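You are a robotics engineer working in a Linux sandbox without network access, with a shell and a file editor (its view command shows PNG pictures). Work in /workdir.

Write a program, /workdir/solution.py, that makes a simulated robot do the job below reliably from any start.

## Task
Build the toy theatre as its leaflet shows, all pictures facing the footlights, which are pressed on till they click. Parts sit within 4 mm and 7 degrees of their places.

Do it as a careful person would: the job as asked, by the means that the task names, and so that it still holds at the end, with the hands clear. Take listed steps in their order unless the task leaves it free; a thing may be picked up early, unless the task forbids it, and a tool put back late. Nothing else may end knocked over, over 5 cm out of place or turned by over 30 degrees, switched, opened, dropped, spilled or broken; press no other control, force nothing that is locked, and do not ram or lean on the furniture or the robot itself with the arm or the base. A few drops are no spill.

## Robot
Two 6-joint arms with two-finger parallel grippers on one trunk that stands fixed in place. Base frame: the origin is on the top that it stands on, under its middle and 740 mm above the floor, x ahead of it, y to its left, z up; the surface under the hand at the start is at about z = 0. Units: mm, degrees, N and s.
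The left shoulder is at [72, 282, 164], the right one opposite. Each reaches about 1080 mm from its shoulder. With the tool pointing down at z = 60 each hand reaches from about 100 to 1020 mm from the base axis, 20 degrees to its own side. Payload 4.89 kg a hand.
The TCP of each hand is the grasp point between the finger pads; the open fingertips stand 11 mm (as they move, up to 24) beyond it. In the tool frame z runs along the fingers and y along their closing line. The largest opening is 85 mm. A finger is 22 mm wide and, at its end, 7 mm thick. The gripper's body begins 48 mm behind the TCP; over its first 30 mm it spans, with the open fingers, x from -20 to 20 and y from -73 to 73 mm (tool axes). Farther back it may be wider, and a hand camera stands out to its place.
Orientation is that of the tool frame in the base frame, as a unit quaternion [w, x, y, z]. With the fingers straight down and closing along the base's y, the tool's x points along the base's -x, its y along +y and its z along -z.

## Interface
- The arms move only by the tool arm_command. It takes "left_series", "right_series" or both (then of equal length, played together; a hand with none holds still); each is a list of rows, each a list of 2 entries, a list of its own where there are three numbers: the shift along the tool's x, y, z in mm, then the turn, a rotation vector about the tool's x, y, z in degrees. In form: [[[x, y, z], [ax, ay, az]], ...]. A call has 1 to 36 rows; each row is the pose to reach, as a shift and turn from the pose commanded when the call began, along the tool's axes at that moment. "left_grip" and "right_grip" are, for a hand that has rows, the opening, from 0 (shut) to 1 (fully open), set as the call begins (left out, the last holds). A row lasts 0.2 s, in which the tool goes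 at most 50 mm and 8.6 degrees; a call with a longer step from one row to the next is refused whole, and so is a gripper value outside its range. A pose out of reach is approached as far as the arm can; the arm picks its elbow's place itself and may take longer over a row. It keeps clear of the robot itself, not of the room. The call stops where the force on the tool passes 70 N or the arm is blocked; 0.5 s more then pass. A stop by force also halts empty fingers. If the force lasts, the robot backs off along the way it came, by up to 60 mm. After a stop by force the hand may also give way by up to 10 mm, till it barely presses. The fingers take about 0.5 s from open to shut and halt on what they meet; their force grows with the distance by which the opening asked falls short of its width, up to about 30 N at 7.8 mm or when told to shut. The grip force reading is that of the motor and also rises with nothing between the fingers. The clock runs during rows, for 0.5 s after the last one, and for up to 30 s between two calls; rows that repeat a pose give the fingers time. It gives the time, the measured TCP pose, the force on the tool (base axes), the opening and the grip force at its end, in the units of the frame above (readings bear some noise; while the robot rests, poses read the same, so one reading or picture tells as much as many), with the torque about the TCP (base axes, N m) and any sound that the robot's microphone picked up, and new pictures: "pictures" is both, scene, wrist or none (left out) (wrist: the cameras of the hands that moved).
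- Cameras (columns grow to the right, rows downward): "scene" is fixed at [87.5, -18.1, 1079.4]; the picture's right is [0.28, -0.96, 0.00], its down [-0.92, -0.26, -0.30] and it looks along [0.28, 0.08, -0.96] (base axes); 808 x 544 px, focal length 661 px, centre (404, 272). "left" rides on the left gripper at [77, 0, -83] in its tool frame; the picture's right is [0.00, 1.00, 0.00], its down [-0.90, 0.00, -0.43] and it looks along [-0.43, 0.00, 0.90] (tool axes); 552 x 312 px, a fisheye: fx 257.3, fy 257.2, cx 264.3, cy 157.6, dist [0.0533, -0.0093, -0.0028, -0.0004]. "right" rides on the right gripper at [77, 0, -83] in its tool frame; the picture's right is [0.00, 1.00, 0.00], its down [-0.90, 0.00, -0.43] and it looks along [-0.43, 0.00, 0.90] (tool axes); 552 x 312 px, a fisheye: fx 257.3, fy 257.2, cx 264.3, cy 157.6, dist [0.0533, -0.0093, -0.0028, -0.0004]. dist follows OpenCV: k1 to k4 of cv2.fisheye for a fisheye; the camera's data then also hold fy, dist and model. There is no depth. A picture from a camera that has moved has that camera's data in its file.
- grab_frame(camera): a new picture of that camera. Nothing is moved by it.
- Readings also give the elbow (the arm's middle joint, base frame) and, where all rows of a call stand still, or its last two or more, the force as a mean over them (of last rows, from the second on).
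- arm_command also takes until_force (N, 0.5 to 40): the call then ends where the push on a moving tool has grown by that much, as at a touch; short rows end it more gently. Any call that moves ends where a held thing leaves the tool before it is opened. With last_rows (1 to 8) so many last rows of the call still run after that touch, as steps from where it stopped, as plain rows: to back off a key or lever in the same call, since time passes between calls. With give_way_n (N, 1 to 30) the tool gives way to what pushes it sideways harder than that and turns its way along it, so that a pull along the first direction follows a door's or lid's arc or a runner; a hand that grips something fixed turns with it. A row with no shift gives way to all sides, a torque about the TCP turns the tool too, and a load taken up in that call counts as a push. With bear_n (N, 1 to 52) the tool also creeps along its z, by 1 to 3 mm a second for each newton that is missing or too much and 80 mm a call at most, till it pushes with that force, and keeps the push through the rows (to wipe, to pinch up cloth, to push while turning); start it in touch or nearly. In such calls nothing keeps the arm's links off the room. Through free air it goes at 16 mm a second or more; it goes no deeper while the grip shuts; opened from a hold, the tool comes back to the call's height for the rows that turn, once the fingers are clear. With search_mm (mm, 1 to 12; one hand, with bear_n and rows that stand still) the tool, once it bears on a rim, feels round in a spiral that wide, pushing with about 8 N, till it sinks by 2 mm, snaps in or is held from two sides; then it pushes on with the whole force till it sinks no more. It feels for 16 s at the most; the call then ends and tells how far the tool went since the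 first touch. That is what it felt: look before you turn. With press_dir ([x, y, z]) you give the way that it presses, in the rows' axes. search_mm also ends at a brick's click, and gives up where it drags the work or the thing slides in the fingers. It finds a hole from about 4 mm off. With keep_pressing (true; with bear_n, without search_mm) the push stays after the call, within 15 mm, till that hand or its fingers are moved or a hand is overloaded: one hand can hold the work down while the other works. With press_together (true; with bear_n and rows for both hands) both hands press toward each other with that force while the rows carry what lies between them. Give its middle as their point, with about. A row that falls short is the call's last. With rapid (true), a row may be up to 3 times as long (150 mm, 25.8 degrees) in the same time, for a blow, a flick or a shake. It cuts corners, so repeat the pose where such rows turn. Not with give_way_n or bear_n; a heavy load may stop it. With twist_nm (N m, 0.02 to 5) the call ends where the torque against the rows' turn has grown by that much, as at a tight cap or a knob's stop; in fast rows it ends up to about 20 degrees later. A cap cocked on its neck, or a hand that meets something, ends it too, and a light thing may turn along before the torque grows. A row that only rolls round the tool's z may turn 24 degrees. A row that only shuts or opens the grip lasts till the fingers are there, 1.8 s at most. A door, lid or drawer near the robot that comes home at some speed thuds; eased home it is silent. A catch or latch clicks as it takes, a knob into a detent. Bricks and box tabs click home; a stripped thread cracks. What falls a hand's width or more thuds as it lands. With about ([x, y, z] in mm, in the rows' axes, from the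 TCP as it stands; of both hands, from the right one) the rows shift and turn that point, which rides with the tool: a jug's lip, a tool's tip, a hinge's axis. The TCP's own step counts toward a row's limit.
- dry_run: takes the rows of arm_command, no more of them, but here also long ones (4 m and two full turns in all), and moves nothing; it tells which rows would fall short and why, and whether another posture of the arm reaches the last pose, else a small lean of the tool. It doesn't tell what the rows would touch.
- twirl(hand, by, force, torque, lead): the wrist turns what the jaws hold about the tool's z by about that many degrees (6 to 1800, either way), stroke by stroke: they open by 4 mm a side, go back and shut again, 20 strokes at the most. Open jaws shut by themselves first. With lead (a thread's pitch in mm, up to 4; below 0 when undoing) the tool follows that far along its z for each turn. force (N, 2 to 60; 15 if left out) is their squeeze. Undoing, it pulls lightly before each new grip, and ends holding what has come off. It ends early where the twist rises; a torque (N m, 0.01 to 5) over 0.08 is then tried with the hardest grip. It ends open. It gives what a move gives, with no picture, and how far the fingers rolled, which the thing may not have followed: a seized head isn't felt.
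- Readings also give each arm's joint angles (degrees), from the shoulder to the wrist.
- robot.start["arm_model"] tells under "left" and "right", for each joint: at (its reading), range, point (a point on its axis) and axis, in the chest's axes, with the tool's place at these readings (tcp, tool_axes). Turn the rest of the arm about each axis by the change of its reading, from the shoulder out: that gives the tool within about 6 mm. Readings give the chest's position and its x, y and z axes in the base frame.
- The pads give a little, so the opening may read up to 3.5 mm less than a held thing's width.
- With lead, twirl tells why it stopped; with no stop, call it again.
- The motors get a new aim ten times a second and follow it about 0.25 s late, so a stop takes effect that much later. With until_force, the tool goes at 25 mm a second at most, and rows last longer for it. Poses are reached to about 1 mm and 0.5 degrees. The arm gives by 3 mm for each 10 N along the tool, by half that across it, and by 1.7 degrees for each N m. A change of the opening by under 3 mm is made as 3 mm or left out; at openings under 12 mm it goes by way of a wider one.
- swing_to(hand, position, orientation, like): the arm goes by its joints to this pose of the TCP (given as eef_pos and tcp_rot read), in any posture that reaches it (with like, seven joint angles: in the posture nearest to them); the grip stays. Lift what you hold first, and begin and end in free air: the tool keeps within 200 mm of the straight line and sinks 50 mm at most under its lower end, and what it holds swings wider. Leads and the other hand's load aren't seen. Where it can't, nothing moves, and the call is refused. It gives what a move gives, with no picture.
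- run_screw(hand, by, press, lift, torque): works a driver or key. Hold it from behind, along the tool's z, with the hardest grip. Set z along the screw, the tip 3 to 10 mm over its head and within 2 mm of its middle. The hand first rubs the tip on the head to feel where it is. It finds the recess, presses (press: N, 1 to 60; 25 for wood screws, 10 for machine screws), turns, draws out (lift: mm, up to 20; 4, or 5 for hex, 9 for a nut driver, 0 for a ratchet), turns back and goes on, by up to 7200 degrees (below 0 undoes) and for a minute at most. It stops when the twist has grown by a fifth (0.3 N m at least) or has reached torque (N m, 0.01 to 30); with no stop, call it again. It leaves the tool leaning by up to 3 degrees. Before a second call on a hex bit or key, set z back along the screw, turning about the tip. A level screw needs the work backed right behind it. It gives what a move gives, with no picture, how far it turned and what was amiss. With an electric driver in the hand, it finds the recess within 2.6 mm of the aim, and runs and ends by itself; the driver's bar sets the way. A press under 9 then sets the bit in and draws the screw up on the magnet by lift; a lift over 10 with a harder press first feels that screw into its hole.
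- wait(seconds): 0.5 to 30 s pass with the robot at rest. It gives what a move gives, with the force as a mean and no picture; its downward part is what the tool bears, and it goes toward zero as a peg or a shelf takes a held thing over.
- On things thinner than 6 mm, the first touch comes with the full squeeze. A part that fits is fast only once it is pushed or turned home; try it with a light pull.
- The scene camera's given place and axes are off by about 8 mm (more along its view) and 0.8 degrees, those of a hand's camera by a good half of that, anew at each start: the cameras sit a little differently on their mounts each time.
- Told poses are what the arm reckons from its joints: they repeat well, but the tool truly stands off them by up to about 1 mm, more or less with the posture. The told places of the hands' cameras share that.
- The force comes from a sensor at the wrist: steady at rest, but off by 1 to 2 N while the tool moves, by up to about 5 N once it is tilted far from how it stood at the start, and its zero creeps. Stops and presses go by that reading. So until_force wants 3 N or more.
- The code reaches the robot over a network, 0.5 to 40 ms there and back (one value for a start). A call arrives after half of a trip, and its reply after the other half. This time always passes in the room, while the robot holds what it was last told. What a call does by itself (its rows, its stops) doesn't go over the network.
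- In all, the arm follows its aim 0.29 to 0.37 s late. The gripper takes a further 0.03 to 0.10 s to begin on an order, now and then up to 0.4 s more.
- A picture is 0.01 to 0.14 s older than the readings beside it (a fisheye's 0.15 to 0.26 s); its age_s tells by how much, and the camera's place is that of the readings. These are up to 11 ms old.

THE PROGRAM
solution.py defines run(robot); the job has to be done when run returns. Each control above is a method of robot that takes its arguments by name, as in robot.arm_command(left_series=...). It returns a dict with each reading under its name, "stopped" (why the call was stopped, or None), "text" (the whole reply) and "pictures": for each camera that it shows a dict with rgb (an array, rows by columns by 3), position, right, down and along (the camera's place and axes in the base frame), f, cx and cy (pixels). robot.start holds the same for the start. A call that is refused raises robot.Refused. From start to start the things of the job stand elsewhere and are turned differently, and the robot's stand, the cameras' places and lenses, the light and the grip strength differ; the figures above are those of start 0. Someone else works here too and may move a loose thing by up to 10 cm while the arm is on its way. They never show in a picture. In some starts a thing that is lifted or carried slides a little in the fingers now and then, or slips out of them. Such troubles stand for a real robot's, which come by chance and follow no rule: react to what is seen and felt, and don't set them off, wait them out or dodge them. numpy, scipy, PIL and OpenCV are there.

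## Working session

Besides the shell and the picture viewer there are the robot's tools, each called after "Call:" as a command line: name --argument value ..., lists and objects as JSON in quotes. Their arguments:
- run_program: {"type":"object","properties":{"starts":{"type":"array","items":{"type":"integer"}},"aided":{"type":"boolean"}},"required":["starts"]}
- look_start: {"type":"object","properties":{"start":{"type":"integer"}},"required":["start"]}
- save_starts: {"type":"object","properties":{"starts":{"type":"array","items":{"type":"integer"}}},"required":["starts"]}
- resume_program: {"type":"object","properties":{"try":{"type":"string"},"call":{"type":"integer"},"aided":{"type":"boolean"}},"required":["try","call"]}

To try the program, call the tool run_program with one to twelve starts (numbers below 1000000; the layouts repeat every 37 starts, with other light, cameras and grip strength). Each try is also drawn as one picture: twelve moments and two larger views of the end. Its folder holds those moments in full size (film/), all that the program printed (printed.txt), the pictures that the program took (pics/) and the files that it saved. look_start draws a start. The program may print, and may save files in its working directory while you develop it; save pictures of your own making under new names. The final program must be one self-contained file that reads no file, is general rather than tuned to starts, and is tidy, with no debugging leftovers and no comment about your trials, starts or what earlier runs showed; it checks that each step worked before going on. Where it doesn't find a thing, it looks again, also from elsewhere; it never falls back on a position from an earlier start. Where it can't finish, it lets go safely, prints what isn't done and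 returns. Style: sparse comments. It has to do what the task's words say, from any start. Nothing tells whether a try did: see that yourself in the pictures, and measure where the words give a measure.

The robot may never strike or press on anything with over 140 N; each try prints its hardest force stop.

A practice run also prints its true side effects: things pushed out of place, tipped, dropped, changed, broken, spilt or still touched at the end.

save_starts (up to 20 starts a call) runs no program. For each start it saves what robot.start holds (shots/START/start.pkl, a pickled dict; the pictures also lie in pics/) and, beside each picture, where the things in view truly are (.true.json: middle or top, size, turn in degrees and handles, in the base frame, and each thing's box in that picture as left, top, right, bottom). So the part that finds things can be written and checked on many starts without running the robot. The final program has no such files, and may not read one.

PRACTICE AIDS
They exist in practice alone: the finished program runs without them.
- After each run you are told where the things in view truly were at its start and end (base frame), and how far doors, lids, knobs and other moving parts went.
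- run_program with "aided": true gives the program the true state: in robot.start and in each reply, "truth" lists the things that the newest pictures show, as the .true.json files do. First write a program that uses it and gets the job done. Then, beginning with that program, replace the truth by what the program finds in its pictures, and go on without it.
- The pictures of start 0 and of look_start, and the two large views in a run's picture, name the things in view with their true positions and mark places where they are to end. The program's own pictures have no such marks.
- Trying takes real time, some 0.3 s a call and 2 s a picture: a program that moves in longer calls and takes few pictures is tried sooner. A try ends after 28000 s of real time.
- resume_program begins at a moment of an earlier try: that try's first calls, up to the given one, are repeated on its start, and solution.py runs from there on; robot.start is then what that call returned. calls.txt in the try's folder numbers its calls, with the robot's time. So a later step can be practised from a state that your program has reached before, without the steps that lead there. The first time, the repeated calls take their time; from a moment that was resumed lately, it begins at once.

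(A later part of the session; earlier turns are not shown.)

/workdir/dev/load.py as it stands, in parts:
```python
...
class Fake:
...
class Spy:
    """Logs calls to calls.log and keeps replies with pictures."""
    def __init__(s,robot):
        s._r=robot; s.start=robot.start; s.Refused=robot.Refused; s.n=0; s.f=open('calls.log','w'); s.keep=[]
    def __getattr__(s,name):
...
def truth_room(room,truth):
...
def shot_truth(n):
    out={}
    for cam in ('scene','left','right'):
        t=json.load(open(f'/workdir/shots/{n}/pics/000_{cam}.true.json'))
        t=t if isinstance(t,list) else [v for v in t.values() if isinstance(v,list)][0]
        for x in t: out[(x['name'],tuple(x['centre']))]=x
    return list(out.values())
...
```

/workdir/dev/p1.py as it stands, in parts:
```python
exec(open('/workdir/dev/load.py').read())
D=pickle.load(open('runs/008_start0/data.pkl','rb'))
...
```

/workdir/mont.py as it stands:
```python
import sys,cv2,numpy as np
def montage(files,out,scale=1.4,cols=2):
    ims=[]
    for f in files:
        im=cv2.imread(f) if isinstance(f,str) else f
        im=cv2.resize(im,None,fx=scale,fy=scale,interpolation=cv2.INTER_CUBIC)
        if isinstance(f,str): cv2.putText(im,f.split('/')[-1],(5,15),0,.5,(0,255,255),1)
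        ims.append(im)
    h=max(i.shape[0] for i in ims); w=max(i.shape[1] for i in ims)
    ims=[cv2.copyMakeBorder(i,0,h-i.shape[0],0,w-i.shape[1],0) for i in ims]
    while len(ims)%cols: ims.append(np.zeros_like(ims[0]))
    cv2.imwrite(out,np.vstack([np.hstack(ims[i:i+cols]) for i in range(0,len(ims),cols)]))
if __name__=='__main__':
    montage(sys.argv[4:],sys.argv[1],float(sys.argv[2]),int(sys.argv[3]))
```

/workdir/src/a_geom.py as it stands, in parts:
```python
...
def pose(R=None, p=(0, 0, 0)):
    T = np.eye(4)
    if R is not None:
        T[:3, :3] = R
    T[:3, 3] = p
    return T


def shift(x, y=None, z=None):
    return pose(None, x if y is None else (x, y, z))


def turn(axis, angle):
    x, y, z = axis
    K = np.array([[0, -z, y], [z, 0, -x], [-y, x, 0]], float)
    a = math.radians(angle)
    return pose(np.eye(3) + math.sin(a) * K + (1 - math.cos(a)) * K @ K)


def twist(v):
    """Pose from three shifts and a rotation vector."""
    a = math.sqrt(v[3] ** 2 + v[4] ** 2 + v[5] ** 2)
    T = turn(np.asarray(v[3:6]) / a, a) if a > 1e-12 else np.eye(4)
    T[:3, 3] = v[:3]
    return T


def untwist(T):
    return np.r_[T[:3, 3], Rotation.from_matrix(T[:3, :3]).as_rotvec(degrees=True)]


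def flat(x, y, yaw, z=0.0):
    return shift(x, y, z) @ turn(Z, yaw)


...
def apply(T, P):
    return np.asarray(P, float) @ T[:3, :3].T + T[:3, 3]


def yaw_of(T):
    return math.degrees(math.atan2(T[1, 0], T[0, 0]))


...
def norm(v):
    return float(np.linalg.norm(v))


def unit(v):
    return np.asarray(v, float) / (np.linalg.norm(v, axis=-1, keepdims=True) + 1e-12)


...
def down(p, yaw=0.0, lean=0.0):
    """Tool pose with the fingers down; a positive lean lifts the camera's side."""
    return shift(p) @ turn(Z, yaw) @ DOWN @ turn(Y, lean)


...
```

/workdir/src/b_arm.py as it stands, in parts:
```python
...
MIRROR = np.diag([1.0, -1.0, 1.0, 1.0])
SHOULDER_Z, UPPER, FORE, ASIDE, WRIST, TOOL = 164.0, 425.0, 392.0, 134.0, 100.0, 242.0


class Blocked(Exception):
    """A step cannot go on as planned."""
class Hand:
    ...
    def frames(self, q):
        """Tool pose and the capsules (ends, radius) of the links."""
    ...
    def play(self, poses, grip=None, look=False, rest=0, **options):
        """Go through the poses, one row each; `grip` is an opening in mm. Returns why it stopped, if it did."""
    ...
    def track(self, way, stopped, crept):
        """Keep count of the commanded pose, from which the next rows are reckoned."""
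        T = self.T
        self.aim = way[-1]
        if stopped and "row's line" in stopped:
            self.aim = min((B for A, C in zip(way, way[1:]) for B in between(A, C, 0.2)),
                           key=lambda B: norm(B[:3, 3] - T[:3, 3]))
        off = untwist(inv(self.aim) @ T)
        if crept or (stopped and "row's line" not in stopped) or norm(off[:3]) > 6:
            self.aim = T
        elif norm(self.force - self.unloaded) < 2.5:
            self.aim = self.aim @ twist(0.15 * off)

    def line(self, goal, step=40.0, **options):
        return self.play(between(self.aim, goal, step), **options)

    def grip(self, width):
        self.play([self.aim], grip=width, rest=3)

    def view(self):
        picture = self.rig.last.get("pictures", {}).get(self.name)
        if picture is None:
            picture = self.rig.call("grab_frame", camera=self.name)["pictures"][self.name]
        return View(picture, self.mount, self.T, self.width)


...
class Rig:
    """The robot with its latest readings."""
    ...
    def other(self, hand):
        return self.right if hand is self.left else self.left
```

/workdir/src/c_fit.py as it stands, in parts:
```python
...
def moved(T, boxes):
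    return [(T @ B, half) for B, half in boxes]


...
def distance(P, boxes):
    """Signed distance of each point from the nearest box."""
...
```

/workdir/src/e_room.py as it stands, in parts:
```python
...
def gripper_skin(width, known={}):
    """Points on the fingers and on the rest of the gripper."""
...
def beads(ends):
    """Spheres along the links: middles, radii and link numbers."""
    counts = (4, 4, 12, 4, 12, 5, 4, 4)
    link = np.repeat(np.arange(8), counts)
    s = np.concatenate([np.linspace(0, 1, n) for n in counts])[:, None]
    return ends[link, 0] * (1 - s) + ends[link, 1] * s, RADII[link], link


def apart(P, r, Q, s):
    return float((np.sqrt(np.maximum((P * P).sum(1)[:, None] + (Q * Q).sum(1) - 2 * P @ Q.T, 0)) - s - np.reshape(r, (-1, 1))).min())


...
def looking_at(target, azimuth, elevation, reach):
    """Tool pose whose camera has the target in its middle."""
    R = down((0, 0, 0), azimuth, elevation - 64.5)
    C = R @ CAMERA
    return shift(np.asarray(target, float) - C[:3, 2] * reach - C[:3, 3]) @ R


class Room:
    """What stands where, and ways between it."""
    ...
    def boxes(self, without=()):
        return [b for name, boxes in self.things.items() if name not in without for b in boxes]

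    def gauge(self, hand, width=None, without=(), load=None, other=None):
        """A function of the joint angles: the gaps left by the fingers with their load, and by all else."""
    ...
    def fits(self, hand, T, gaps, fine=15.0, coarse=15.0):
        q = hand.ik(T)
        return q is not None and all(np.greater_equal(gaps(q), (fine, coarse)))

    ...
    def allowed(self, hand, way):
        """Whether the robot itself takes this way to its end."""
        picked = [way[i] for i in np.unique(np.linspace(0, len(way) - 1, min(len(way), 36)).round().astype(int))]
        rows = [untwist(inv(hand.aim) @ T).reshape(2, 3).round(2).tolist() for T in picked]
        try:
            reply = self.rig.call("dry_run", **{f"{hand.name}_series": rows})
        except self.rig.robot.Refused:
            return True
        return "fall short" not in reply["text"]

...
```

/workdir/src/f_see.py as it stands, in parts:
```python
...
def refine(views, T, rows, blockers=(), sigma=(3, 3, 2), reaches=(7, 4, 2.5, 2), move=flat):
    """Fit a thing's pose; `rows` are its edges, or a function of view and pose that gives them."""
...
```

```bash
cd /workdir; d=$(ls -d runs/* | tail -1); cat $d/out.txt; grep -E "search|DRY|REFUSED" $d/calls.log | cut -c1-600
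```

```text
right 4 [ 4.83  3.73 -3.48  0.38 -0.38  0.06] [314.5   39.92] 3.19 0.9980246913580247
left 4 [ 5.18 -0.58 -3.54 -0.07 -0.35  0.3 ] [314.92  39.73] 3.4 0.9970760233918129
waves rack [397.07 339.72] 0.18 1.0
  stage [315.06  40.44] 3.69 0.99
  touch [ 2.62 -0.29  0.1   0.16 -0.01 -0.13] [0.2 0.4 0.8]
  over [ 0.4   0.39  2.4   0.08  0.08 -0.13]
  try [ 0.14  0.35 -1.    0.01  0.16 -0.2 ] [-0.4  0.   0.1] True
  search [ -0.35   1.26 -13.     0.25   0.07  -0.45] [-1.19  0.76  5.2 ]
  seat [ -0.35   1.16 -13.     0.25   0.07  -0.45] -13.1 [ 0.2 -0.7  1.1]
whale rack [ 365.2  -276.91] 3.15 0.83
  stage [314.77  39.9 ] 3.18 0.99
  touch [ 2.52 -0.48  0.   -0.16  0.    0.14] [-0.7 -0.8  0.9]
  over [-0.46 -0.01  2.8  -0.16  0.    0.14]
  try [-0.47 -0.31 -1.9  -0.16  0.    0.14] [ 0.1 -0.8  0.4] True
  search [  2.76   0.5  -12.9    0.65  -0.02  -0.91] [-0.56 -0.83  7.18]
  seat [  2.79   0.36 -12.89   0.73   0.06  -0.59] -12.89 [-2.1  1.9  1.4]
boat rack [ 365.29 -278.26] 2.69 0.95
  stage [318.02  42.09] 3.41 1.0
  touch [ 1.57 -0.21 -0.51  0.08 -0.08  0.15] [0.8 1.2 0.4]
  over [-0.47 -0.79  1.59  0.08 -0.08  0.15]
  try [-0.26 -0.61 -0.51  0.08 -0.08  0.15] [0.9 1.2 1.1] True
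  search [ -0.52  -2.34 -13.31  -0.39   0.58   0.15] [ 0.24 -0.4   6.35]
  seat [ -0.51  -2.24 -13.31  -0.39   0.58   0.15] -12.8 [0.  0.7 2. ]
houses rack [397.55 339.36] 0.25 0.86
  stage [318.54  41.83] 3.62 0.98
  touch [ 3.42 -0.36  0.   -0.25 -0.07 -0.05] [ 0.9 -0.9  1.1]
  over [ 0.22 -0.64  2.9   0.16 -0.01 -0.05]
  try [-0.27 -0.51 -1.6   0.16 -0.01 -0.13] [ 0.  -0.6  0.9] True
  search [ -0.42   0.13 -13.1    0.09   0.24  -0.05] [-1.48  0.19  5.14]
  seat [ -0.42   0.13 -13.1    0.09   0.24  -0.05] -13.1 [ 0.5 -0.8  0.9]
lighthouse rack [ 367.83 -276.01] 3.07 1.0
  stage [318.12  42.15] 3.42 0.9
  touch [ 2.67  0.65  0.   -0.   -0.16  0.07] [-0.3  0.1  0.4]
  over [ 0.34  0.09  2.7  -0.   -0.16  0.07]
  try [ 0.02  0.1  -1.6  -0.   -0.    0.07] [-0.6 -1.2  0.1] True
  search [ -0.41   0.02 -13.1    0.     0.16   0.07] [-1.09 -1.47  5.41]
  seat [ -0.41   0.02 -13.1    0.     0.16   0.07] -13.1 [-0.1  0.5  1.2]
hills rack [398.45 338.89] 0.38 0.92
  stage [318.61  41.7 ] 3.64 0.98
  touch [ 2.22 -0.1   0.21  0.08 -0.08 -0.23] [0.1 0.1 0.8]
  over [ 0.02 -0.15  2.41  0.08 -0.08  0.25]
  try [-0.19 -0.24 -0.89  0.08 -0.08  0.25] [-0.4 -0.5  0.7] True
  search [-1.000e+00 -1.000e-02 -1.278e+01  3.000e-02  8.100e-01 -4.000e-01] [-1.58  0.83  5.7 ]
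  seat [ -0.91  -0.12 -12.78   0.03   0.81  -0.4 ] -12.99 [-0.3 -0.4  1.1]
clock tower rack [ 367.83 -276.17] 3.15 0.99
  stage [318.37  41.61] 3.38 0.9
  touch [ 2.64  0.55 -0.19  0.08 -0.08  0.19] [ 0.4 -0.6  1.1]
  over [-0.19  0.12  2.41  0.08 -0.08  0.19]
  try [-0.53  0.13 -6.69  0.08  0.08  0.19] [-0.7 -0.9  0. ] False
  seat [ -0.43   0.23 -12.99   0.08   0.08   0.19] -12.8 [-0.1 -0.6  0.3]
fir tree rack [ 368.37 -276.18] 3.03 1.0
  stage [318.22  41.36] 3.39 0.9
  touch [ 3.23  0.32 -0.1  -0.09 -0.24 -0.31] [ 0.6 -0.9  1.3]
  over [ 0.38 -0.21  2.6  -0.09 -0.24  0.17]
  try [ 0.08 -0.29 -2.   -0.09 -0.24  0.17] [ 0.  -0.2  0.4] True
  search [  0.43   1.81 -13.4   -0.4    0.25  -0.96] [ 0.06 -1.76  8.27]
  seat [  0.65   1.83 -13.3   -0.24   0.09  -0.07] -13.200000000000001 [-0.4 -1.4  2.3]
sky rack [397.18 338.46] 0.42 0.99
  stage [319.16  40.94] 3.64 0.97
  touch [ 2.91 -0.39  0.31 -0.08  0.08  0.01] [-0.4  0.2  1.2]
  over [-0.07  0.1   2.51 -0.08  0.08  0.01]
  try [-0.17  0.   -5.59 -0.08  0.08  0.01] [-1.2  0.5  0.5] False
  seat [-4.20e-01  6.00e-02 -1.31e+01  1.00e-02  1.60e-01  1.00e-02] -13.41 [-0.5 -0.3  1.8]
21 t54.1 arm_ {'left_series': '2r [0.0, 0.0, 0.0, 0.0, 0.0, 0.0]', 'bear_n': 8, 'search_mm': 3} -> [262.8, 38.2, 48.4] w3.0 F[-0.9, -0.6, 1.4] M[0.04, -0.06, 0.0] the left tool went since the first touch: [-0.3, 0.9, -11.0] ; stopped in row 2 (left hand): it sank and bears again, or is held from two sides; the commanded pose is now the measured one
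#   search [ -0.35   1.26 -13.     0.25   0.07  -0.45] [-1.19  0.76  5.2 ]
36 t97.2 arm_ {'right_series': '2r [0.0, 0.0, 0.0, 0.0, 0.0, 0.0]', 'bear_n': 8, 'search_mm': 3} -> [289.0, 12.5, 49.0] w3.0 F[-0.9, 3.7, 5.2] M[0.14, -0.02, 0.01] the right tool went since the first touch: [3.2, 0.3, -0.1]
#   search [  2.76   0.5  -12.9    0.65  -0.02  -0.91] [-0.56 -0.83  7.18]
50 t124.0 arm_ {'right_series': '2r [0.0, 0.0, 0.0, 0.0, 0.0, 0.0]', 'bear_n': 8, 'search_mm': 3} -> [285.8, 78.3, 57.2] w3.0 F[-0.1, -0.5, 2.1] M[0.1, -0.04, 0.01] the right tool went since the first touch: [0.4, -1.2, -12.8] ; stopped in row 2 (right hand): it sank and bears again, or is held from two sides; the commanded pose is now the measured one
#   search [ -0.52  -2.34 -13.31  -0.39   0.58   0.15] [ 0.24 -0.4   6.35]
65 t152.7 arm_ {'left_series': '2r [0.0, 0.0, 0.0, 0.0, 0.0, 0.0]', 'bear_n': 8, 'search_mm': 3} -> [332.3, 42.4, 52.7] w3.0 F[-1.0, -0.4, 1.5] M[0.07, -0.08, -0.02] the left tool went since the first touch: [-0.4, 0.4, -11.3] ; stopped in row 2 (left hand): it sank and bears again, or is held from two sides; the commanded pose is now the measured one
#   search [ -0.42   0.13 -13.1    0.09   0.24  -0.05] [-1.48  0.19  5.14]
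80 t182.0 arm_ {'right_series': '2r [0.0, 0.0, 0.0, 0.0, 0.0, 0.0]', 'bear_n': 8, 'search_mm': 3} -> [313.7, -21.3, 85.2] w3.0 F[0.1, -0.3, 1.1] M[0.03, 0.09, 0.02] the right tool went since the first touch: [-0.4, -0.5, -11.2] ; stopped in row 2 (right hand): it sank and bears again, or is held from two sides; the commanded pose is now the measured one
#   search [ -0.41   0.02 -13.1    0.     0.16   0.07] [-1.09 -1.47  5.41]
95 t210.5 arm_ {'left_series': '2r [0.0, 0.0, 0.0, 0.0, 0.0, 0.0]', 'bear_n': 8, 'search_mm': 3} -> [376.4, 45.8, 72.9] w3.0 F[-1.0, -0.3, 1.0] M[0.05, -0.09, 0.0] the left tool went since the first touch: [0.3, 0.1, -10.9] ; stopped in row 2 (left hand): it sank and bears again, or is held from two sides; the commanded pose is now the measured one
#   search [-1.000e+00 -1.000e-02 -1.278e+01  3.000e-02  8.100e-01 -4.000e-01] [-1.58  0.83  5.7 ]
123 t277.9 arm_ {'right_series': '2r [0.0, 0.0, 0.0, 0.0, 0.0, 0.0]', 'bear_n': 8, 'search_mm': 3} -> [351.3, 105.0, 89.3] w3.3 F[-3.5, -5.2, 9.0] M[-0.19, 0.12, 0.05] the right tool went since the first touch: [0.5, 1.9, -0.4]
#   search [  0.43   1.81 -13.4   -0.4    0.25  -0.96] [ 0.06 -1.76  8.27]
```

```bash
cd /workdir && sed -n '/^# boat rack/,/^# houses/p' runs/009_start1/calls.log | cut -c1-250; sed -n '/^# whale rack/,/^# boat/p' runs/009_start1/calls.log | cut -c1-250 | head -5
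```

```text
# boat rack [ 365.29 -278.26] 2.69 0.95
41 t105.8 arm_ {'right_series': '5r [1.6, 0.7, 70.3, -0.0, -0.1, 0.5]'} -> [394.1, -296.5, 59.6] w15.9 F[0.8, 0.5, -0.7] M[-0.06, 0.11, 0.01] 
42 t107.5 arm_ {'right_series': '4r [0.0, 0.0, 0.0, 0.0, 0.0, 0.0]', 'right_grip': 0.0} -> [394.0, -296.5, 59.5] w3.0 F[0.4, -0.9, 0.8] M[0.13, 0.05, 0.0] 
43 t108.9 arm_ {'right_series': '4r [0.1, 0.0, -32.0, 0.0, 0.0, 0.0]'} -> [393.9, -296.6, 92.0] w3.0 F[0.3, -0.3, -0.9] M[0.03, 0.02, -0.02] 
44 t112.8 arm_ {'right_series': '15r [-380.1, 91.0, 1.2, 0.1, -0.2, -0.3]', 'pictures': 'wrist'} -> [280.9, 77.4, 88.4] w3.0 F[1.0, -0.7, -0.2] M[0.09, 0.13, 0.01] 
#   stage [318.02  42.09] 3.41 1.0
45 t113.7 arm_ {'right_series': '1r [-2.0, -6.0, 2.0, -0.0, -0.1, -0.2]'} -> [286.9, 79.6, 86.3] w3.0 F[-0.4, -1.1, -0.2] M[0.12, -0.07, 0.0] 
46 t115.9 arm_ {'right_series': '7r [-0.1, -0.2, 19.0, -0.0, -0.1, 0.0]', 'until_force': 3} -> [287.2, 80.1, 70.0] w3.0 F[0.4, 0.1, 0.2] M[0.0, 0.04, 0.0] stopped in row 7 (right hand): the force on the tool changed by as much as was asked; the comma
#   touch [ 1.57 -0.21 -0.51  0.08 -0.08  0.15] [0.8 1.2 0.4]
47 t116.7 arm_ {'right_series': '1r [-0.1, -0.2, -2.5, -0.0, 0.0, 0.0]'} -> [287.4, 80.1, 72.0] w3.0 F[-0.3, -0.9, -0.4] M[0.12, -0.05, 0.01] 
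48 t117.8 arm_ {'right_series': '2r [-0.0, 2.4, -0.1, -0.0, 0.0, 0.0]'} -> [285.2, 79.4, 72.1] w3.0 F[1.0, -0.4, -0.3] M[0.07, 0.15, 0.0] 
#   over [-0.47 -0.79  1.59  0.08 -0.08  0.15]
49 t119.1 arm_ {'right_series': '5r [-0.1, -0.1, 8.4, -0.0, 0.0, 0.0]', 'until_force': 3} -> [285.4, 79.6, 70.0] w3.0 F[0.5, 0.1, 0.9] M[0.02, 0.06, 0.0] stopped in row 4 (right hand): the force on the tool changed by as much as was asked; the comman
#   try [-0.26 -0.61 -0.51  0.08 -0.08  0.15] [0.9 1.2 1.1] True
50 t124.0 arm_ {'right_series': '2r [0.0, 0.0, 0.0, 0.0, 0.0, 0.0]', 'bear_n': 8, 'search_mm': 3} -> [285.8, 78.3, 57.2] w3.0 F[-0.1, -0.5, 2.1] M[0.1, -0.04, 0.01] the right tool went since the first touch: [0.4, -1.2, -12.8] ; stopped in row 2 (rig
#   search [ -0.52  -2.34 -13.31  -0.39   0.58   0.15] [ 0.24 -0.4   6.35]
51 t125.1 arm_ {'right_series': '6r [-0.1, -0.2, 16.0, 0.0, 0.0, 0.0]', 'until_force': 6} -> [285.8, 78.4, 57.2] w3.0 F[-0.4, -0.4, 1.8] M[0.1, -0.09, 0.01] stopped in row 3 (right hand): the force on the tool changed by as much as was asked; the com
#   seat [ -0.51  -2.24 -13.31  -0.39   0.58   0.15] -12.8 [0.  0.7 2. ]
52 t126.8 arm_ {'right_series': '4r [0.0, 0.0, 0.0, 0.0, 0.0, 0.0]', 'right_grip': 0.1411764705882353} -> [285.8, 78.4, 57.1] w11.8 F[-0.3, -0.7, 0.6] M[0.08, -0.05, 0.0] 
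53 t128.3 arm_ {'right_series': '4r [0.4, 0.7, -65.0, 0.0, 0.0, 0.0]'} -> [285.7, 78.1, 122.2] w11.8 F[0.5, -0.6, 0.3] M[0.08, 0.06, -0.01] 
54 t131.4 arm_ {'right_series': '12r [365.9, -90.0, -176.3, 0.1, -0.8, 93.6]'} -> [399.6, -280.2, 299.5] w11.8 F[0.2, -0.4, -0.7] M[0.05, 0.03, -0.01] 
55 t135.0 arm_ {'left_series': '14r [57.7, -100.3, 178.0, -0.0, -0.0, 89.8]', 'left_grip': 0.18823529411764706, 'pictures': 'wrist'} -> [362.5, 279.1, 122.0] w15.9 F[-1.0, -0.2, 0.3] M[0.05, -0.13, 0.01] 
# houses rack [397.55 339.36] 0.25 0.86
# whale rack [ 365.2  -276.91] 3.15 0.83
27 t66.5 arm_ {'right_series': '5r [0.7, -0.9, 63.0, 0.0, 0.0, -0.1]'} -> [385.3, -195.7, 50.9] w15.9 F[-0.6, -0.2, 0.5] M[0.02, -0.08, 0.01] 
28 t68.1 arm_ {'right_series': '4r [0.0, 0.0, 0.0, 0.0, 0.0, 0.0]', 'right_grip': 0.0} -> [385.3, -195.7, 50.9] w3.0 F[-1.5, -0.7, 0.4] M[0.1, -0.18, 0.0] 
29 t69.6 arm_ {'right_series': '4r [-0.0, 0.0, -32.0, 0.0, 0.0, 0.0]'} -> [385.2, -195.6, 82.9] w3.0 F[0.4, -0.3, -0.8] M[0.03, 0.05, -0.02] 
30 t72.0 arm_ {'right_series': '8r [-213.3, 87.4, 3.3, 0.1, 0.0, -0.6]', 'pictures': 'wrist'} -> [285.8, 12.7, 79.5] w3.0 F[0.3, -0.4, 0.1] M[0.04, 0.01, -0.02] 
```

View /workdir/runs/009_start1/film.png

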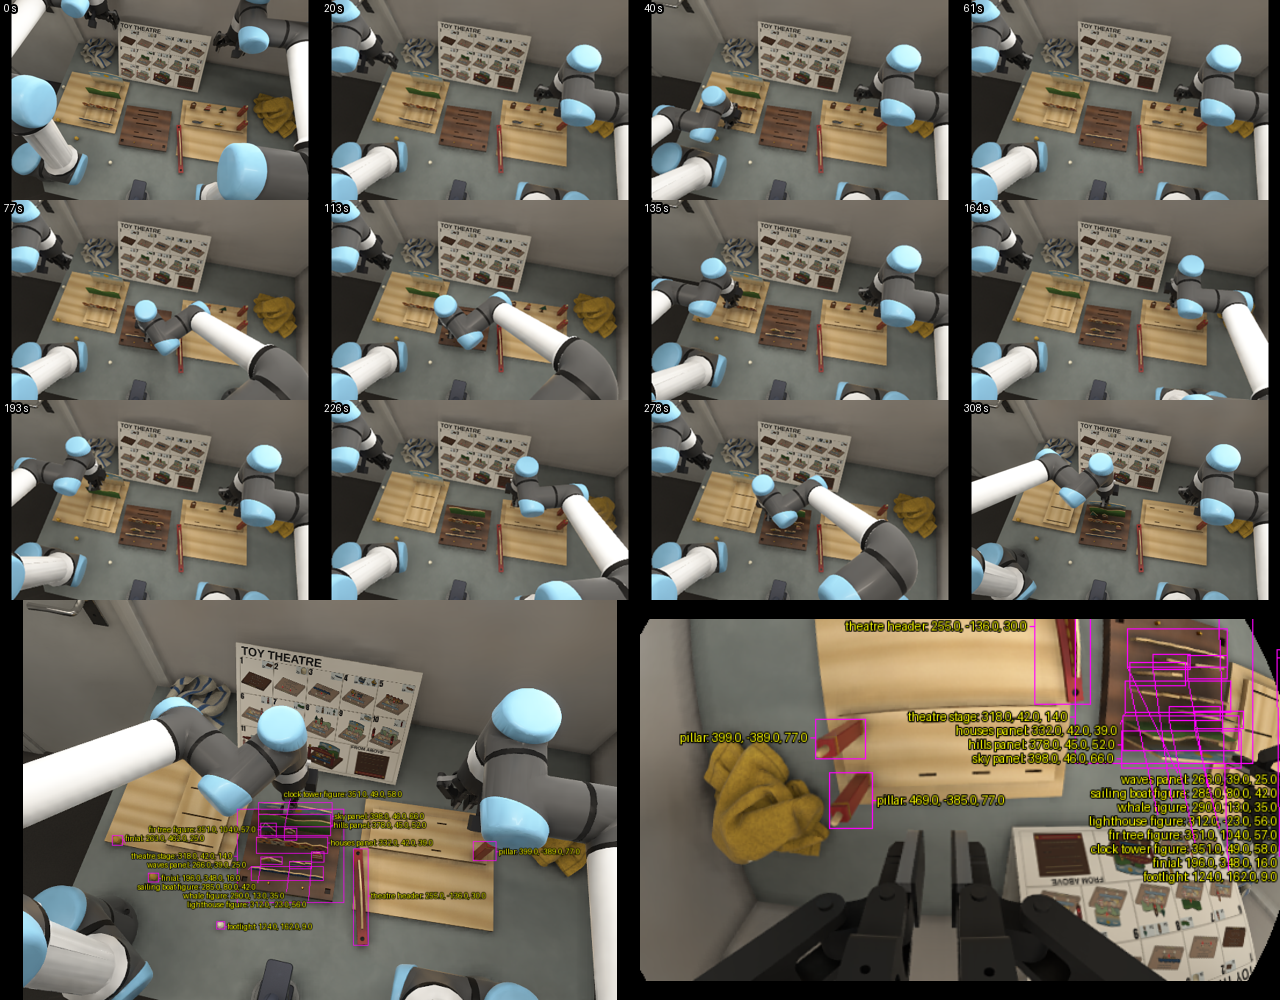

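```bash
cd /workdir
python3 - <<'E'
p='/workdir/src/b_arm.py'; s=open(p).read()
s=s.replace("""            self.aim = self.aim @ twist(0.15 * off)
""","""            slack = np.clip(off, -PLAY, PLAY)
            self.aim = self.aim @ twist(off - 0.85 * slack)
""")
s=s.replace("""392.0, 134.0, 100.0, 242.0
""","""392.0, 134.0, 100.0, 242.0
PLAY = np.array([0.6, 0.6, 0.7, 0.35, 0.35, 0.35])
""")
s=s.replace("""    def grip(self, width):""","""    def reach(self, goal, step=20.0, **options):
        \"\"\"A straight move in free air, made good if it ends off the goal.\"\"\"
        for _ in range(3):
            stopped = self.line(goal, step, **options)
            if stopped or np.all(np.abs(untwist(inv(goal) @ self.T)) < 1.2 * PLAY):
                break
        return stopped

    def grip(self, width):""")
open(p,'w').write(s)
p='/workdir/dev/load.py'; s=open(p).read()
s=s.replace("s._r=robot; s.start=robot.start;","s._r=robot; s.start={'arm_model':Fake(1).start['arm_model'],**robot.start};")
open(p,'w').write(s)
E
cp solution.py dev/x1.py
cat > solution.py <<'E'
exec(open('/workdir/dev/load.py').read())
import time
def run(robot):
    robot=Spy(robot)
    rig=Rig(robot); L,R=rig.left,rig.right; out=open('out.txt','w'); room=Room(rig); data=[]
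    def P(*a):
        print(*a,file=out,flush=True); robot.f.write('# '+' '.join(map(str,a))+'\n')
    def go(h,G,**k):
        if not room.go(h,G,**k): raise Blocked(f'no way {G[:3,3]}')
    def keep(h,tag):
        v=h.view(); data.append(dict(tag=tag,hand=h.name,pic=rig.last['pictures'][h.name],T=h.T,w=h.width,To=rig.other(h).T,wo=rig.other(h).width)); pickle.dump(data,open('data.pkl','wb')); return v
    truth=shot_truth(1)
    rack=dict(zip(('panels','figures'),truth_room(room,truth)))
    R.mount[:]=[4.83,3.73,-3.48,0.38,-0.38,0.06]; L.mount[:]=[5.18,-0.58,-3.54,-0.07,-0.35,0.3]
    S=flat(318.5,41.5,3.4); rack['figures']=flat(368.4,-276.2,3.05); H=flat(255,-136,103,9)
    room.things['stage']=moved(S,STAGE_BOXES)
    for p in FLATS.values(): room.things[p.name]=moved(S@shift(*p.slot,7),p.boxes)
    park={L:down((420,380,300)),R:down((400,-280,300))}
    def stage(h):
        nonlocal S
        S,sh=refine([keep(h,'stage')],S,STAGE_ROWS,room.boxes(['stage'])+moved(h.T,h.load),reaches=(4,2.5,2))
        P('  stage',S[:2,3].round(2),round(yaw_of(S),2),round(sh,2))
    def small(h,solid,T,azs):
        views=[]
        for az in azs:
            if len(views)<2 and room.go(h,looking_at(T[:3,3]+8*Z,az,58,150),look=True,grip=40): views.append(keep(h,solid.name))
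        T,sh=refine(views,T,solid.rows,room.boxes(),(3,3),move=lambda x,y:shift(x,y,0))
        P(solid.name,len(views),T[:3,3].round(2),sh); return T
    def fit_on(h,held,target,depth,force):
        place=lambda z: target()@shift(0,0,z)@inv(held)
        err=lambda: untwist(inv(target())@h.T@held).round(2)
        h.reach(place(depth+6)); h.unloaded=h.force; P('  over',err())
        s=h.line(place(-3),step=2,until_force=4); P('  try',err(),h.force-h.unloaded,bool(s))
        if err()[2]>depth-1.5:
            h.play([h.aim]*2,bear_n=8,search_mm=3); P('  search',err(),h.force-h.unloaded)
        s=h.line(shift(0,0,-depth-10)@h.aim,step=3,until_force=force); P('  seat',err(),h.force-h.unloaded)
    L.line(shift(0,0,40)@L.aim)
    # footlights
    for T,stud,azs in ((shift(441,510,0),STUDS[0],(-90,0,-45,180)),(shift(124,162,0),STUDS[1],(180,-90,-135,135,90))):
        h=L; T=small(h,FOOTLIGHT,T,azs)
        ok=False
        for yaw in (0,180,-45,45,-135,135,-90,90):
            G=down(T[:3,3]+(0,0,26),yaw)
            if room.fits(h,G,room.gauge(h,28),1,8) and room.go(h,shift(0,0,30)@G,grip=28): ok=True; break
        if not ok: P('no grasp'); continue
        h.reach(G); h.grip(0); held=inv(h.T)@T; held[1,3]=0; P('  width',h.width,yaw)
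        held[:3,:3]=DOWN[:3,:3]; h.line(shift(0,0,25)@h.aim); h.load=moved(held,FOOTLIGHT.boxes)
        target=lambda: S@shift(*stud,DECK)@turn(Z,-90)
        go(h,target()@shift(0,0,30)@inv(held),look=True); stage(h)
        fit_on(h,held,target,8,30)
        h.grip(24); h.load=[]; h.line(shift(0,0,40)@h.aim,look=True); keep(h,'after')
    go(L,park[L])
    for i in (0,1):
        h=R; G=down((0,0,80+24),90); T=rack['figures']@shift(*PILLARS_STORED[i],BOARD)
        go(h,shift(0,0,75)@T@G,grip=34,look=True)
        rack['figures'],sh=refine([keep(h,'rack')],rack['figures'],BOARD_ROWS,room.boxes(['figures']))
        P('pillar rack',rack['figures'][:2,3].round(2),round(yaw_of(rack['figures']),2),round(sh,2))
        T=rack['figures']@shift(*PILLARS_STORED[i],BOARD)
        h.reach(T@G); h.grip(0); held=inv(G); held[[0,2],3]=(inv(h.T)@T)[[0,2],3]; P('  width',h.width)
        del room.things[f'pillar{i}']; h.line(shift(0,0,32)@h.aim,step=10); h.load=moved(held,PILLAR.boxes)
        target=lambda: S@shift(*SOCKETS[i],7)
        go(h,target()@shift(0,0,32)@inv(held),look=True); stage(h)
        fit_on(h,held,target,13,10)
        h.grip(30); h.load=[]; h.line(shift(0,0,75)@h.aim,look=True); keep(h,'after')
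        room.things[f'pillar{i}']=moved(target(),PILLAR.boxes)
    h=R; views=[]
    for az in (yaw_of(H),yaw_of(H)-90):
        if room.go(h,looking_at(H[:3,3]+15*Z,az,60,190),look=True,grip=16): views.append(keep(h,'header'))
    H,sh=refine(views,H,HEADER.rows,room.boxes(['header']),(3,3,2,2,3,2),move=lambda *x:twist(x)); P('header',len(views),untwist(H).round(2),sh)
    G=down((0,0,12+24),-90)
    go(h,shift(0,0,50)@H@G); h.reach(H@G); h.grip(0); held=inv(G); held[[0,2],3]=(inv(h.T)@H)[[0,2],3]; P('  width',h.width)
    del room.things['header']; h.line(shift(0,0,32)@h.aim,step=10); h.load=moved(held,HEADER.boxes)
    target=lambda: S@shift(-78,0,7+PILLAR_TOP)
    go(h,target()@shift(0,0,40)@inv(held),look=True); stage(h)
    fit_on(h,held,target,22,10)
    h.grip(16); h.load=[]; h.line(shift(0,0,50)@h.aim,look=True); keep(h,'after')
    room.things['header']=moved(target(),HEADER.boxes)
    go(R,park[R])
    for T,sock,azs in ((shift(196,348,0),SOCKETS[0],(180,-90,90,0)),(shift(263,462,9),SOCKETS[1],(180,90,-90,0))):
        h=L; T=small(h,FINIAL,T,azs)
        ok=False
        for yaw in (0,180,-45,45,-135,135,-90,90):
            G=down(T[:3,3]+(0,0,27),yaw)
            if room.fits(h,G,room.gauge(h,28),1,8) and room.go(h,shift(0,0,40)@G,grip=28): ok=True; break
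        if not ok: P('no grasp'); continue
        h.reach(G); h.grip(0); held=inv(h.T)@T; held[1,3]=0; P('  width',h.width,yaw)
        held[:3,:3]=DOWN[:3,:3]; h.line(shift(0,0,25)@h.aim); h.load=moved(held,FINIAL.boxes)
        target=lambda: S@shift(*sock,7+PILLAR_TOP+BEAM)@turn(Z,-90)
        go(h,target()@shift(0,0,35)@inv(held),look=True); stage(h)
        fit_on(h,held,target,12,10)
        h.grip(26); h.load=[]; h.line(shift(0,0,40)@h.aim,look=True); keep(h,'after')
    go(L,looking_at(apply(S,(-78,0,90)),0,45,260),look=True,grip=85); keep(L,'end')
E
```

```text
(no output)
```

Call:
resume_program --try "009_start1" --call 174 --aided true

```text
start 1: the program ran to its end; ended at 435 s after 89 calls; force stops 0; side effects: none; picture: runs/010_start1/film.png
truly, at the start (base frame, mm): theatre stage middle [314.0, 40.0, 14.0], turned -87.0 degrees; waves panel middle [291.0, 279.0, 27.0], turned -90.0 degrees; sailing boat figure middle [390.0, -295.0, 44.0], turned -87.0 degrees; whale figure middle [385.0, -195.0, 37.0], turned -87.0 degrees; lighthouse figure middle [457.0, -231.0, 58.0], turned -87.0 degrees; houses panel middle [361.0, 279.0, 41.0], turned -90.0 degrees; fir tree figure middle [460.0, -301.0, 59.0], turned -87.0 degrees; clock tower figure middle [453.0, -161.0, 60.0], turned -87.0 degrees; hills panel middle [431.0, 279.0, 54.0], turned -90.0 degrees; sky panel middle [503.0, 279.0, 68.0], turned -90.0 degrees; pillar middle [395.0, -389.0, 77.0], turned -87.0 degrees; finial middle [196.0, 348.0, 16.0], turned -18.0 degrees; pillar middle [465.0, -386.0, 77.0], turned -87.0 degrees; finial middle [262.0, 462.0, 25.0], turned -48.0 degrees; theatre header middle [252.0, -135.0, 30.0], turned 13.0 degrees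; footlight middle [441.0, 510.0, 8.0], turned 154.0 degrees
truly, at the end (base frame, mm): theatre stage middle [319.0, 42.0, 14.0], turned -87.0 degrees; waves panel middle [267.0, 39.0, 25.0], turned -87.0 degrees; sailing boat figure middle [285.0, 80.0, 42.0], turned -87.0 degrees; whale figure middle [290.0, 13.0, 35.0], turned -87.0 degrees; lighthouse figure middle [312.0, -22.0, 56.0], turned -87.0 degrees; houses panel middle [333.0, 43.0, 39.0], turned -87.0 degrees; fir tree figure middle [351.0, 104.0, 57.0], turned -87.0 degrees; clock tower figure middle [352.0, 49.0, 58.0], turned -87.0 degrees; hills panel middle [379.0, 45.0, 52.0], turned -87.0 degrees; sky panel middle [399.0, 46.0, 66.0], turned -87.0 degrees; pillar middle [235.0, 135.0, 75.0], turned -86.0 degrees; finial middle [196.0, 348.0, 16.0], turned -18.0 degrees; pillar middle [247.0, -60.0, 75.0], turned -87.0 degrees; finial middle [263.0, 462.0, 25.0], turned -48.0 degrees; theatre header middle [241.0, 38.0, 146.0], turned -87.0 degrees; footlight middle [438.0, 511.0, 8.0], turned 139.0 degrees
```

```bash
cd /workdir; d=$(ls -d runs/* | tail -1); cat $d/out.txt; grep -E "search|DRY|REFUSED|sound|click" $d/calls.log | cut -c1-500
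```

```text
footlight 2 [438.8  510.97   0.  ] 0.5760869565217391
no grasp
footlight 2 [124.44 162.06   0.  ] 0.875
  width 15.9 0
  stage [319.12  41.7 ] 3.69 1.0
  over [-0.12  0.47 13.6   0.09  0.24  0.12]
  try [0.07 0.36 7.5  0.09 0.24 0.12] [0.7 0.1 1.4] True
  search [-0.18 -2.47  0.1   0.01  0.16  0.12] [-0.21  0.48  6.34]
  seat [ 0.29 -2.6  -1.5   0.   -0.    0.12] [0.3 0.2 1.2]
pillar rack [ 368.36 -275.33] 3.16 1.0
  width 18.1
  stage [319.76  41.76] 3.55 1.0
  over [-0.27  0.08 18.8   0.08 -0.08 -0.06]
  try [-0.47  0.19  0.1   0.08 -0.08 -0.06] [-1.2  0.1  1.6] True
  seat [-0.32  0.23  0.1   0.16 -0.17 -0.06] [-1.3  0.5  1.8]
pillar rack [ 369.27 -276.02] 3.33 0.96
  width 18.1
  stage [318.77  42.14] 3.67 0.97
  over [-0.08 -0.5  18.8  -0.25 -0.07 -0.18]
  try [-0.15 -0.1  -0.1  -0.24  0.09 -0.18] [-1.3 -0.7  1.8] True
  seat [-0.24  0.1  -0.1  -0.24  0.09 -0.18] [-0.7 -0.5  2.6]
header 2 [ 2.5569e+02 -1.3608e+02  6.5300e+00  1.3000e-01 -0.0000e+00  1.0309e+02] 0.8755868544600939
  width 4.1
  stage [318.9   41.98] 3.39 0.95
  over [ 1.300e-01  4.000e-02  2.813e+01 -8.000e-02  8.000e-02  2.000e-02]
  try [ 0.12 -0.06  0.93 -0.08  0.08  0.02] [0.5 0.2 1.5] True
  seat [0.29 0.28 0.93 0.   0.16 0.02] [0.4 0.5 1.7]
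finial 0 [196. 348.   0.] 0.0
no grasp
finial 1 [263.61 461.9    9.  ] 0.9523809523809523
no grasp
DRY left hand would fall short: row 24 (row 24: joint 6 at its end (1 is at the shoulder); short by 3.0 mm and 51.0 degrees; another posture of the arm reaches the last pose)
DRY left hand would fall short: row 25, 26 (row 25: joint 6 at its end (1 is at the shoulder); short by 3.0 mm and 51.0 degrees; another posture of the arm reaches the last pose)
DRY left hand would fall short: row 25, 26 (row 25: joint 6 at its end (1 is at the shoulder); short by 3.0 mm and 51.0 degrees; another posture of the arm reaches the last pose)
13 t342.4 arm_ {'left_series': '2r [0.0, 0.0, 0.0, 0.0, 0.0, 0.0]', 'bear_n': 8, 'search_mm': 3} -> [241.4, -3.5, 46.2] w15.9 F[0.4, -1.1, 0.8] M[-0.01, 0.0, -0.01] the left tool went since the first touch: [-2.9, -0.1, -7.1] ; heard: snap ; stopped in row 2 (left hand): it sank and bears again, or is held from two sides; the commanded pose is now the measured one
#   search [-0.18 -2.47  0.1   0.01  0.16  0.12] [-0.21  0.48  6.34]
DRY left hand would fall short: row 22, 23, 24, 25, 26, 27, 28 (row 22: the arm would meet the robot's body; short by 10.0 mm and 8.0 degrees; no clear posture reaches the last pose from here; it does with the tool turned by [15.0, 0.0, -2.0] degrees about the base axes)
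DRY left hand would fall short: row 24, 25, 26, 27, 28, 29 (row 24: the arm would meet the robot's body; short by 3.0 mm and 215.0 degrees; no clear posture reaches the last pose from here; it does with the tool turned by [15.0, 0.0, -2.0] degrees about the base axes)
DRY left hand would fall short: row 24, 25, 26, 27, 28, 29, 30 (row 24: joint 6 at its end (1 is at the shoulder); short by 1.0 mm and 34.0 degrees; no clear posture reaches the last pose from here; it does with the tool turned by [15.0, 0.0, -2.0] degrees about the base axes)
DRY left hand would fall short: row 14, 15, 16 (row 14: the arm would meet the robot's body; short by 5.0 mm and 1.0 degrees; no clear posture reaches the last pose from here; it does with the tool turned by [21.0, 21.0, -2.0] degrees about the base axes)
DRY left hand would fall short: row 14, 15, 16 (row 14: the arm would meet the robot's body; short by 10.0 mm and 3.0 degrees; no clear posture reaches the last pose from here; it does with the tool turned by [21.0, 21.0, -2.0] degrees about the base axes)
DRY left hand would fall short: row 19, 20, 21 (row 19: the arm would meet the robot's body; short by 5.0 mm and 1.0 degrees; no clear posture reaches the last pose from here; it does with the tool turned by [21.0, 21.0, -2.0] degrees about the base axes)
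DRY left hand would fall short: row 24 (row 24: the arm would meet the robot's body; short by 5.0 mm and 262.0 degrees; another posture of the arm reaches the last pose)
DRY left hand would fall short: row 24 (row 24: the arm would meet the robot's body; short by 4.0 mm and 257.0 degrees; another posture of the arm reaches the last pose)
DRY left hand would fall short: row 26, 27, 28 (row 26: joint 6 at its end (1 is at the shoulder); short by 2.0 mm and 45.0 degrees; another posture of the arm reaches the last pose)
DRY left hand would fall short: row 12 (row 12: the arm would meet the robot's body; short by 8.0 mm and 2.0 degrees; no clear posture reaches the last pose from here; it does with the tool turned by [-11.0, 11.0, 1.0] degrees about the base axes)
DRY left hand would fall short: row 16 (row 16: the arm would meet the robot's body; short by 13.0 mm and 0.0 degrees; no clear posture reaches the last pose from here; it does with the tool turned by [-11.0, 11.0, 1.0] degrees about the base axes)
DRY left hand would fall short: row 16 (row 16: the arm would meet the robot's body; short by 8.0 mm and 0.0 degrees; no clear posture reaches the last pose from here; it does with the tool turned by [-11.0, 11.0, 1.0] degrees about the base axes)
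DRY left hand would fall short: row 4, 5, 6, 7, 8, 9, 10, 11, 12 (row 4: the arm would meet the robot's body; short by 1.0 mm and 9.0 degrees; no clear posture reaches the last pose from here; it does with the tool turned by [-11.0, 11.0, -1.0] degrees about the base axes)
DRY left hand would fall short: row 13, 14 (row 13: the arm would meet the robot's body; short by 7.0 mm and 1.0 degrees; no clear posture reaches the last pose from here; it does with the tool turned by [-11.0, 11.0, -1.0] degrees about the base axes)
DRY left hand would fall short: row 14 (row 14: the arm would meet the robot's body; short by 17.0 mm and 0.0 degrees; no clear posture reaches the last pose from here; it does with the tool turned by [-11.0, 11.0, -1.0] degrees about the base axes)
```

```bash
cd /workdir
cp solution.py dev/x2.py
python3 - <<'E'
p='/workdir/src/e_room.py'; s=open(p).read()
s=s.replace("""        rows = [untwist(inv(hand.aim) @ T).reshape(2, 3).round(2).tolist() for T in picked]
""","""        rows, last = [], np.zeros(3)
        for T in picked:
            step = untwist(inv(hand.aim) @ T)
            last = min(step[3:], step[3:] - 360 * unit(step[3:]), key=lambda r: norm(r - last))
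            rows.append([step[:3].round(2).tolist(), last.round(2).tolist()])
""")
open(p,'w').write(s)
E
cat > solution.py <<'E'
exec(open('/workdir/dev/load.py').read())
import time,re
def run(robot):
    rig=Rig(robot); L,R=rig.left,rig.right; rng=np.random.default_rng(0); data=[]
    L.line(down((450,330,300))); R.line(down((480,-300,320)))
    t0=time.time()
    while len(data)<500 and time.time()-t0<400:
        h=L if rng.random()<.85 else R
        p=(rng.uniform(0,380),rng.uniform(0,680),rng.uniform(25,130)) if h is L else (rng.uniform(60,300),rng.uniform(-400,100),rng.uniform(25,130))
        G=down(p,rng.uniform(-180,180),0); G=shift(p)@twist([0,0,0,*(rng.normal(size=2)*22*(rng.random()<.7)),0])@pose(G[:3,:3])
        q=h.ik(G)
        if q is None: continue
        q0=h.ik(h.aim); qs=[q0+(q-q0)*s for s in np.r_[np.linspace(0,.6,9)[1:],np.linspace(.6,1,29)[1:]]]
        rows,last=[],np.zeros(3)
        for k in qs:
            step=untwist(inv(h.aim)@h.fk(k)); last=min(step[3:],step[3:]-360*unit(step[3:]),key=lambda r:norm(r-last))
            rows.append([step[:3].round(2).tolist(),last.round(2).tolist()])
        try: r=robot.dry_run(**{h.name+'_series':rows})
        except robot.Refused as e: continue
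        data.append(dict(hand=h.name,qs=qs,text=r['text'],other=rig.other(h).q,keys=list(r)))
    pickle.dump(data,open('data.pkl','wb')); print(len(data),time.time()-t0)
E
```

```text
(no output)
```

Call:
run_program --starts '[1]' --aided true

```text
start 1: the program ran to its end; ended at 16 s after 502 calls; force stops 0; side effects: none; picture: runs/011_start1/film.png
truly, at the start (base frame, mm): theatre stage middle [314.0, 40.0, 14.0], turned -87.0 degrees; waves panel middle [291.0, 279.0, 27.0], turned -90.0 degrees; sailing boat figure middle [390.0, -295.0, 44.0], turned -87.0 degrees; whale figure middle [385.0, -195.0, 37.0], turned -87.0 degrees; lighthouse figure middle [457.0, -231.0, 58.0], turned -87.0 degrees; houses panel middle [361.0, 279.0, 41.0], turned -90.0 degrees; fir tree figure middle [460.0, -301.0, 59.0], turned -87.0 degrees; clock tower figure middle [453.0, -161.0, 60.0], turned -87.0 degrees; hills panel middle [431.0, 279.0, 54.0], turned -90.0 degrees; sky panel middle [503.0, 279.0, 68.0], turned -90.0 degrees; pillar middle [395.0, -389.0, 77.0], turned -87.0 degrees; finial middle [196.0, 348.0, 16.0], turned -18.0 degrees; pillar middle [465.0, -386.0, 77.0], turned -87.0 degrees; finial middle [262.0, 462.0, 25.0], turned -48.0 degrees; theatre header middle [252.0, -135.0, 30.0], turned 13.0 degrees; footlight middle [441.0, 510.0, 8.0], turned 154.0 degrees
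truly, at the end (base frame, mm): theatre stage middle [314.0, 40.0, 14.0], turned -87.0 degrees; waves panel middle [291.0, 279.0, 27.0], turned -90.0 degrees; sailing boat figure middle [390.0, -295.0, 44.0], turned -87.0 degrees; whale figure middle [385.0, -195.0, 37.0], turned -87.0 degrees; lighthouse figure middle [457.0, -231.0, 58.0], turned -87.0 degrees; houses panel middle [361.0, 279.0, 41.0], turned -90.0 degrees; fir tree figure middle [460.0, -301.0, 59.0], turned -87.0 degrees; clock tower figure middle [453.0, -161.0, 60.0], turned -87.0 degrees; hills panel middle [431.0, 279.0, 54.0], turned -90.0 degrees; sky panel middle [503.0, 279.0, 68.0], turned -90.0 degrees; pillar middle [395.0, -389.0, 77.0], turned -87.0 degrees; finial middle [196.0, 348.0, 16.0], turned -18.0 degrees; pillar middle [465.0, -386.0, 77.0], turned -87.0 degrees; finial middle [262.0, 462.0, 25.0], turned -48.0 degrees; theatre header middle [252.0, -135.0, 30.0], turned 13.0 degrees; footlight middle [441.0, 510.0, 8.0], turned 154.0 degrees
500 131.3471667766571
```

```bash
cd /workdir && cat > dev/sc.py <<'E'
exec(open('/workdir/dev/load.py').read())
import re,collections
D=pickle.load(open('runs/011_start1/data.pkl','rb'))
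rig=Rig(Fake(1))
why=collections.Counter(); ok=[]; bad=[]
for d in D:
    m=re.search(r'\(row (\d+): ([^;]*);',d['text'])
    h=getattr(rig,d['hand'])
    if m:
        k=int(m.group(1))-1; why[m.group(2)]+=1
        ok+=[(h,q) for q in d['qs'][:k]]
        if 'meet' in m.group(2): bad.append((h,d['qs'][k],m.group(2)))
    else: ok+=[(h,q) for q in d['qs']]; why['ok']+=1
if __name__=='__main__':
  print(why); print([d['text'] for d in D if 'fall' not in d['text']][0])
  def comps(h,q):
    T,ends=h.frames(q); C,r,link=beads(ends); tips,body=gripper_skin(85); Q=apply(T,np.vstack([tips[::6],body]))
    cam=np.vstack([tips[::6],body])[:,0]>29
    out={}
    for n,P in (('grip',Q[~cam]),('cam',Q[cam])):
        for l in range(5): out[f'{n}-{l}']=apart(P,0,C[link==l],r[link==l])
        out[f'{n}-post']=distance(P,POST).min()
    for a in range(4,8):
        for l in range(min(3,a-1)): out[f'{a}-{l}']=apart(C[link==a],r[link==a],C[link==l],r[link==l])
    for a in range(2,8): out[f'{a}-post']=(distance(C[link==a],POST)-r[link==a]).min()
    return out
  O=[comps(*x) for x in ok[::2]]; B=[comps(*x[:2]) for x in bad]
  lo={k:min(o[k] for o in O) for k in O[0]}
  print({k:round(v) for k,v in lo.items()})
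  c=collections.defaultdict(list)
  for b,x in zip(B,bad):
    k=min(b,key=b.get); c[k].append(round(b[k]))
  for k in c: print(k,sorted(c[k]))
E
python3 dev/sc.py
```

```text
Counter({'ok': 402, "the arm would meet the robot's body": 98})
every row is in reach
{'grip-0': 13, 'grip-1': 5, 'grip-2': 29, 'grip-3': 323, 'grip-4': 43, 'grip-post': -30, 'cam-0': 8, 'cam-1': -5, 'cam-2': 9, 'cam-3': 302, 'cam-4': 16, 'cam-post': -34, '4-0': 28, '4-1': 46, '4-2': 37, '5-0': 26, '5-1': 41, '5-2': 41, '6-0': 68, '6-1': 22, '6-2': 21, '7-0': 88, '7-1': 47, '7-2': 56, '2-post': -34, '3-post': -46, '4-post': -9, '5-post': -51, '6-post': -62, '7-post': -65}
grip-1 [1, 2, 5, 5, 5, 8, 11, 11, 11, 11, 12, 12, 13, 13, 14, 14, 14, 14, 15, 15, 16, 16, 17, 17, 18, 18, 18, 18, 19, 20, 21, 21, 21, 22, 23, 23, 23, 25, 27]
6-2 [18, 21, 21, 25, 25]
cam-1 [-10, -10, -4, 0, 0, 1, 4, 4, 5, 11, 16, 19]
grip-0 [9, 13, 15, 18, 29]
6-post [-70, -53, -48, -40, -35]
7-post [-71, -63, -39, -31]
grip-post [-31, -31, -31, -30, -30, -30, -28, -27, -25, -22]
cam-0 [13]
3-post [-50, -49, -32, -31, -13, -12, -11, -4, 9]
cam-post [-34, -34, -33]
5-0 [21, 21, 21, 22, 24]
```

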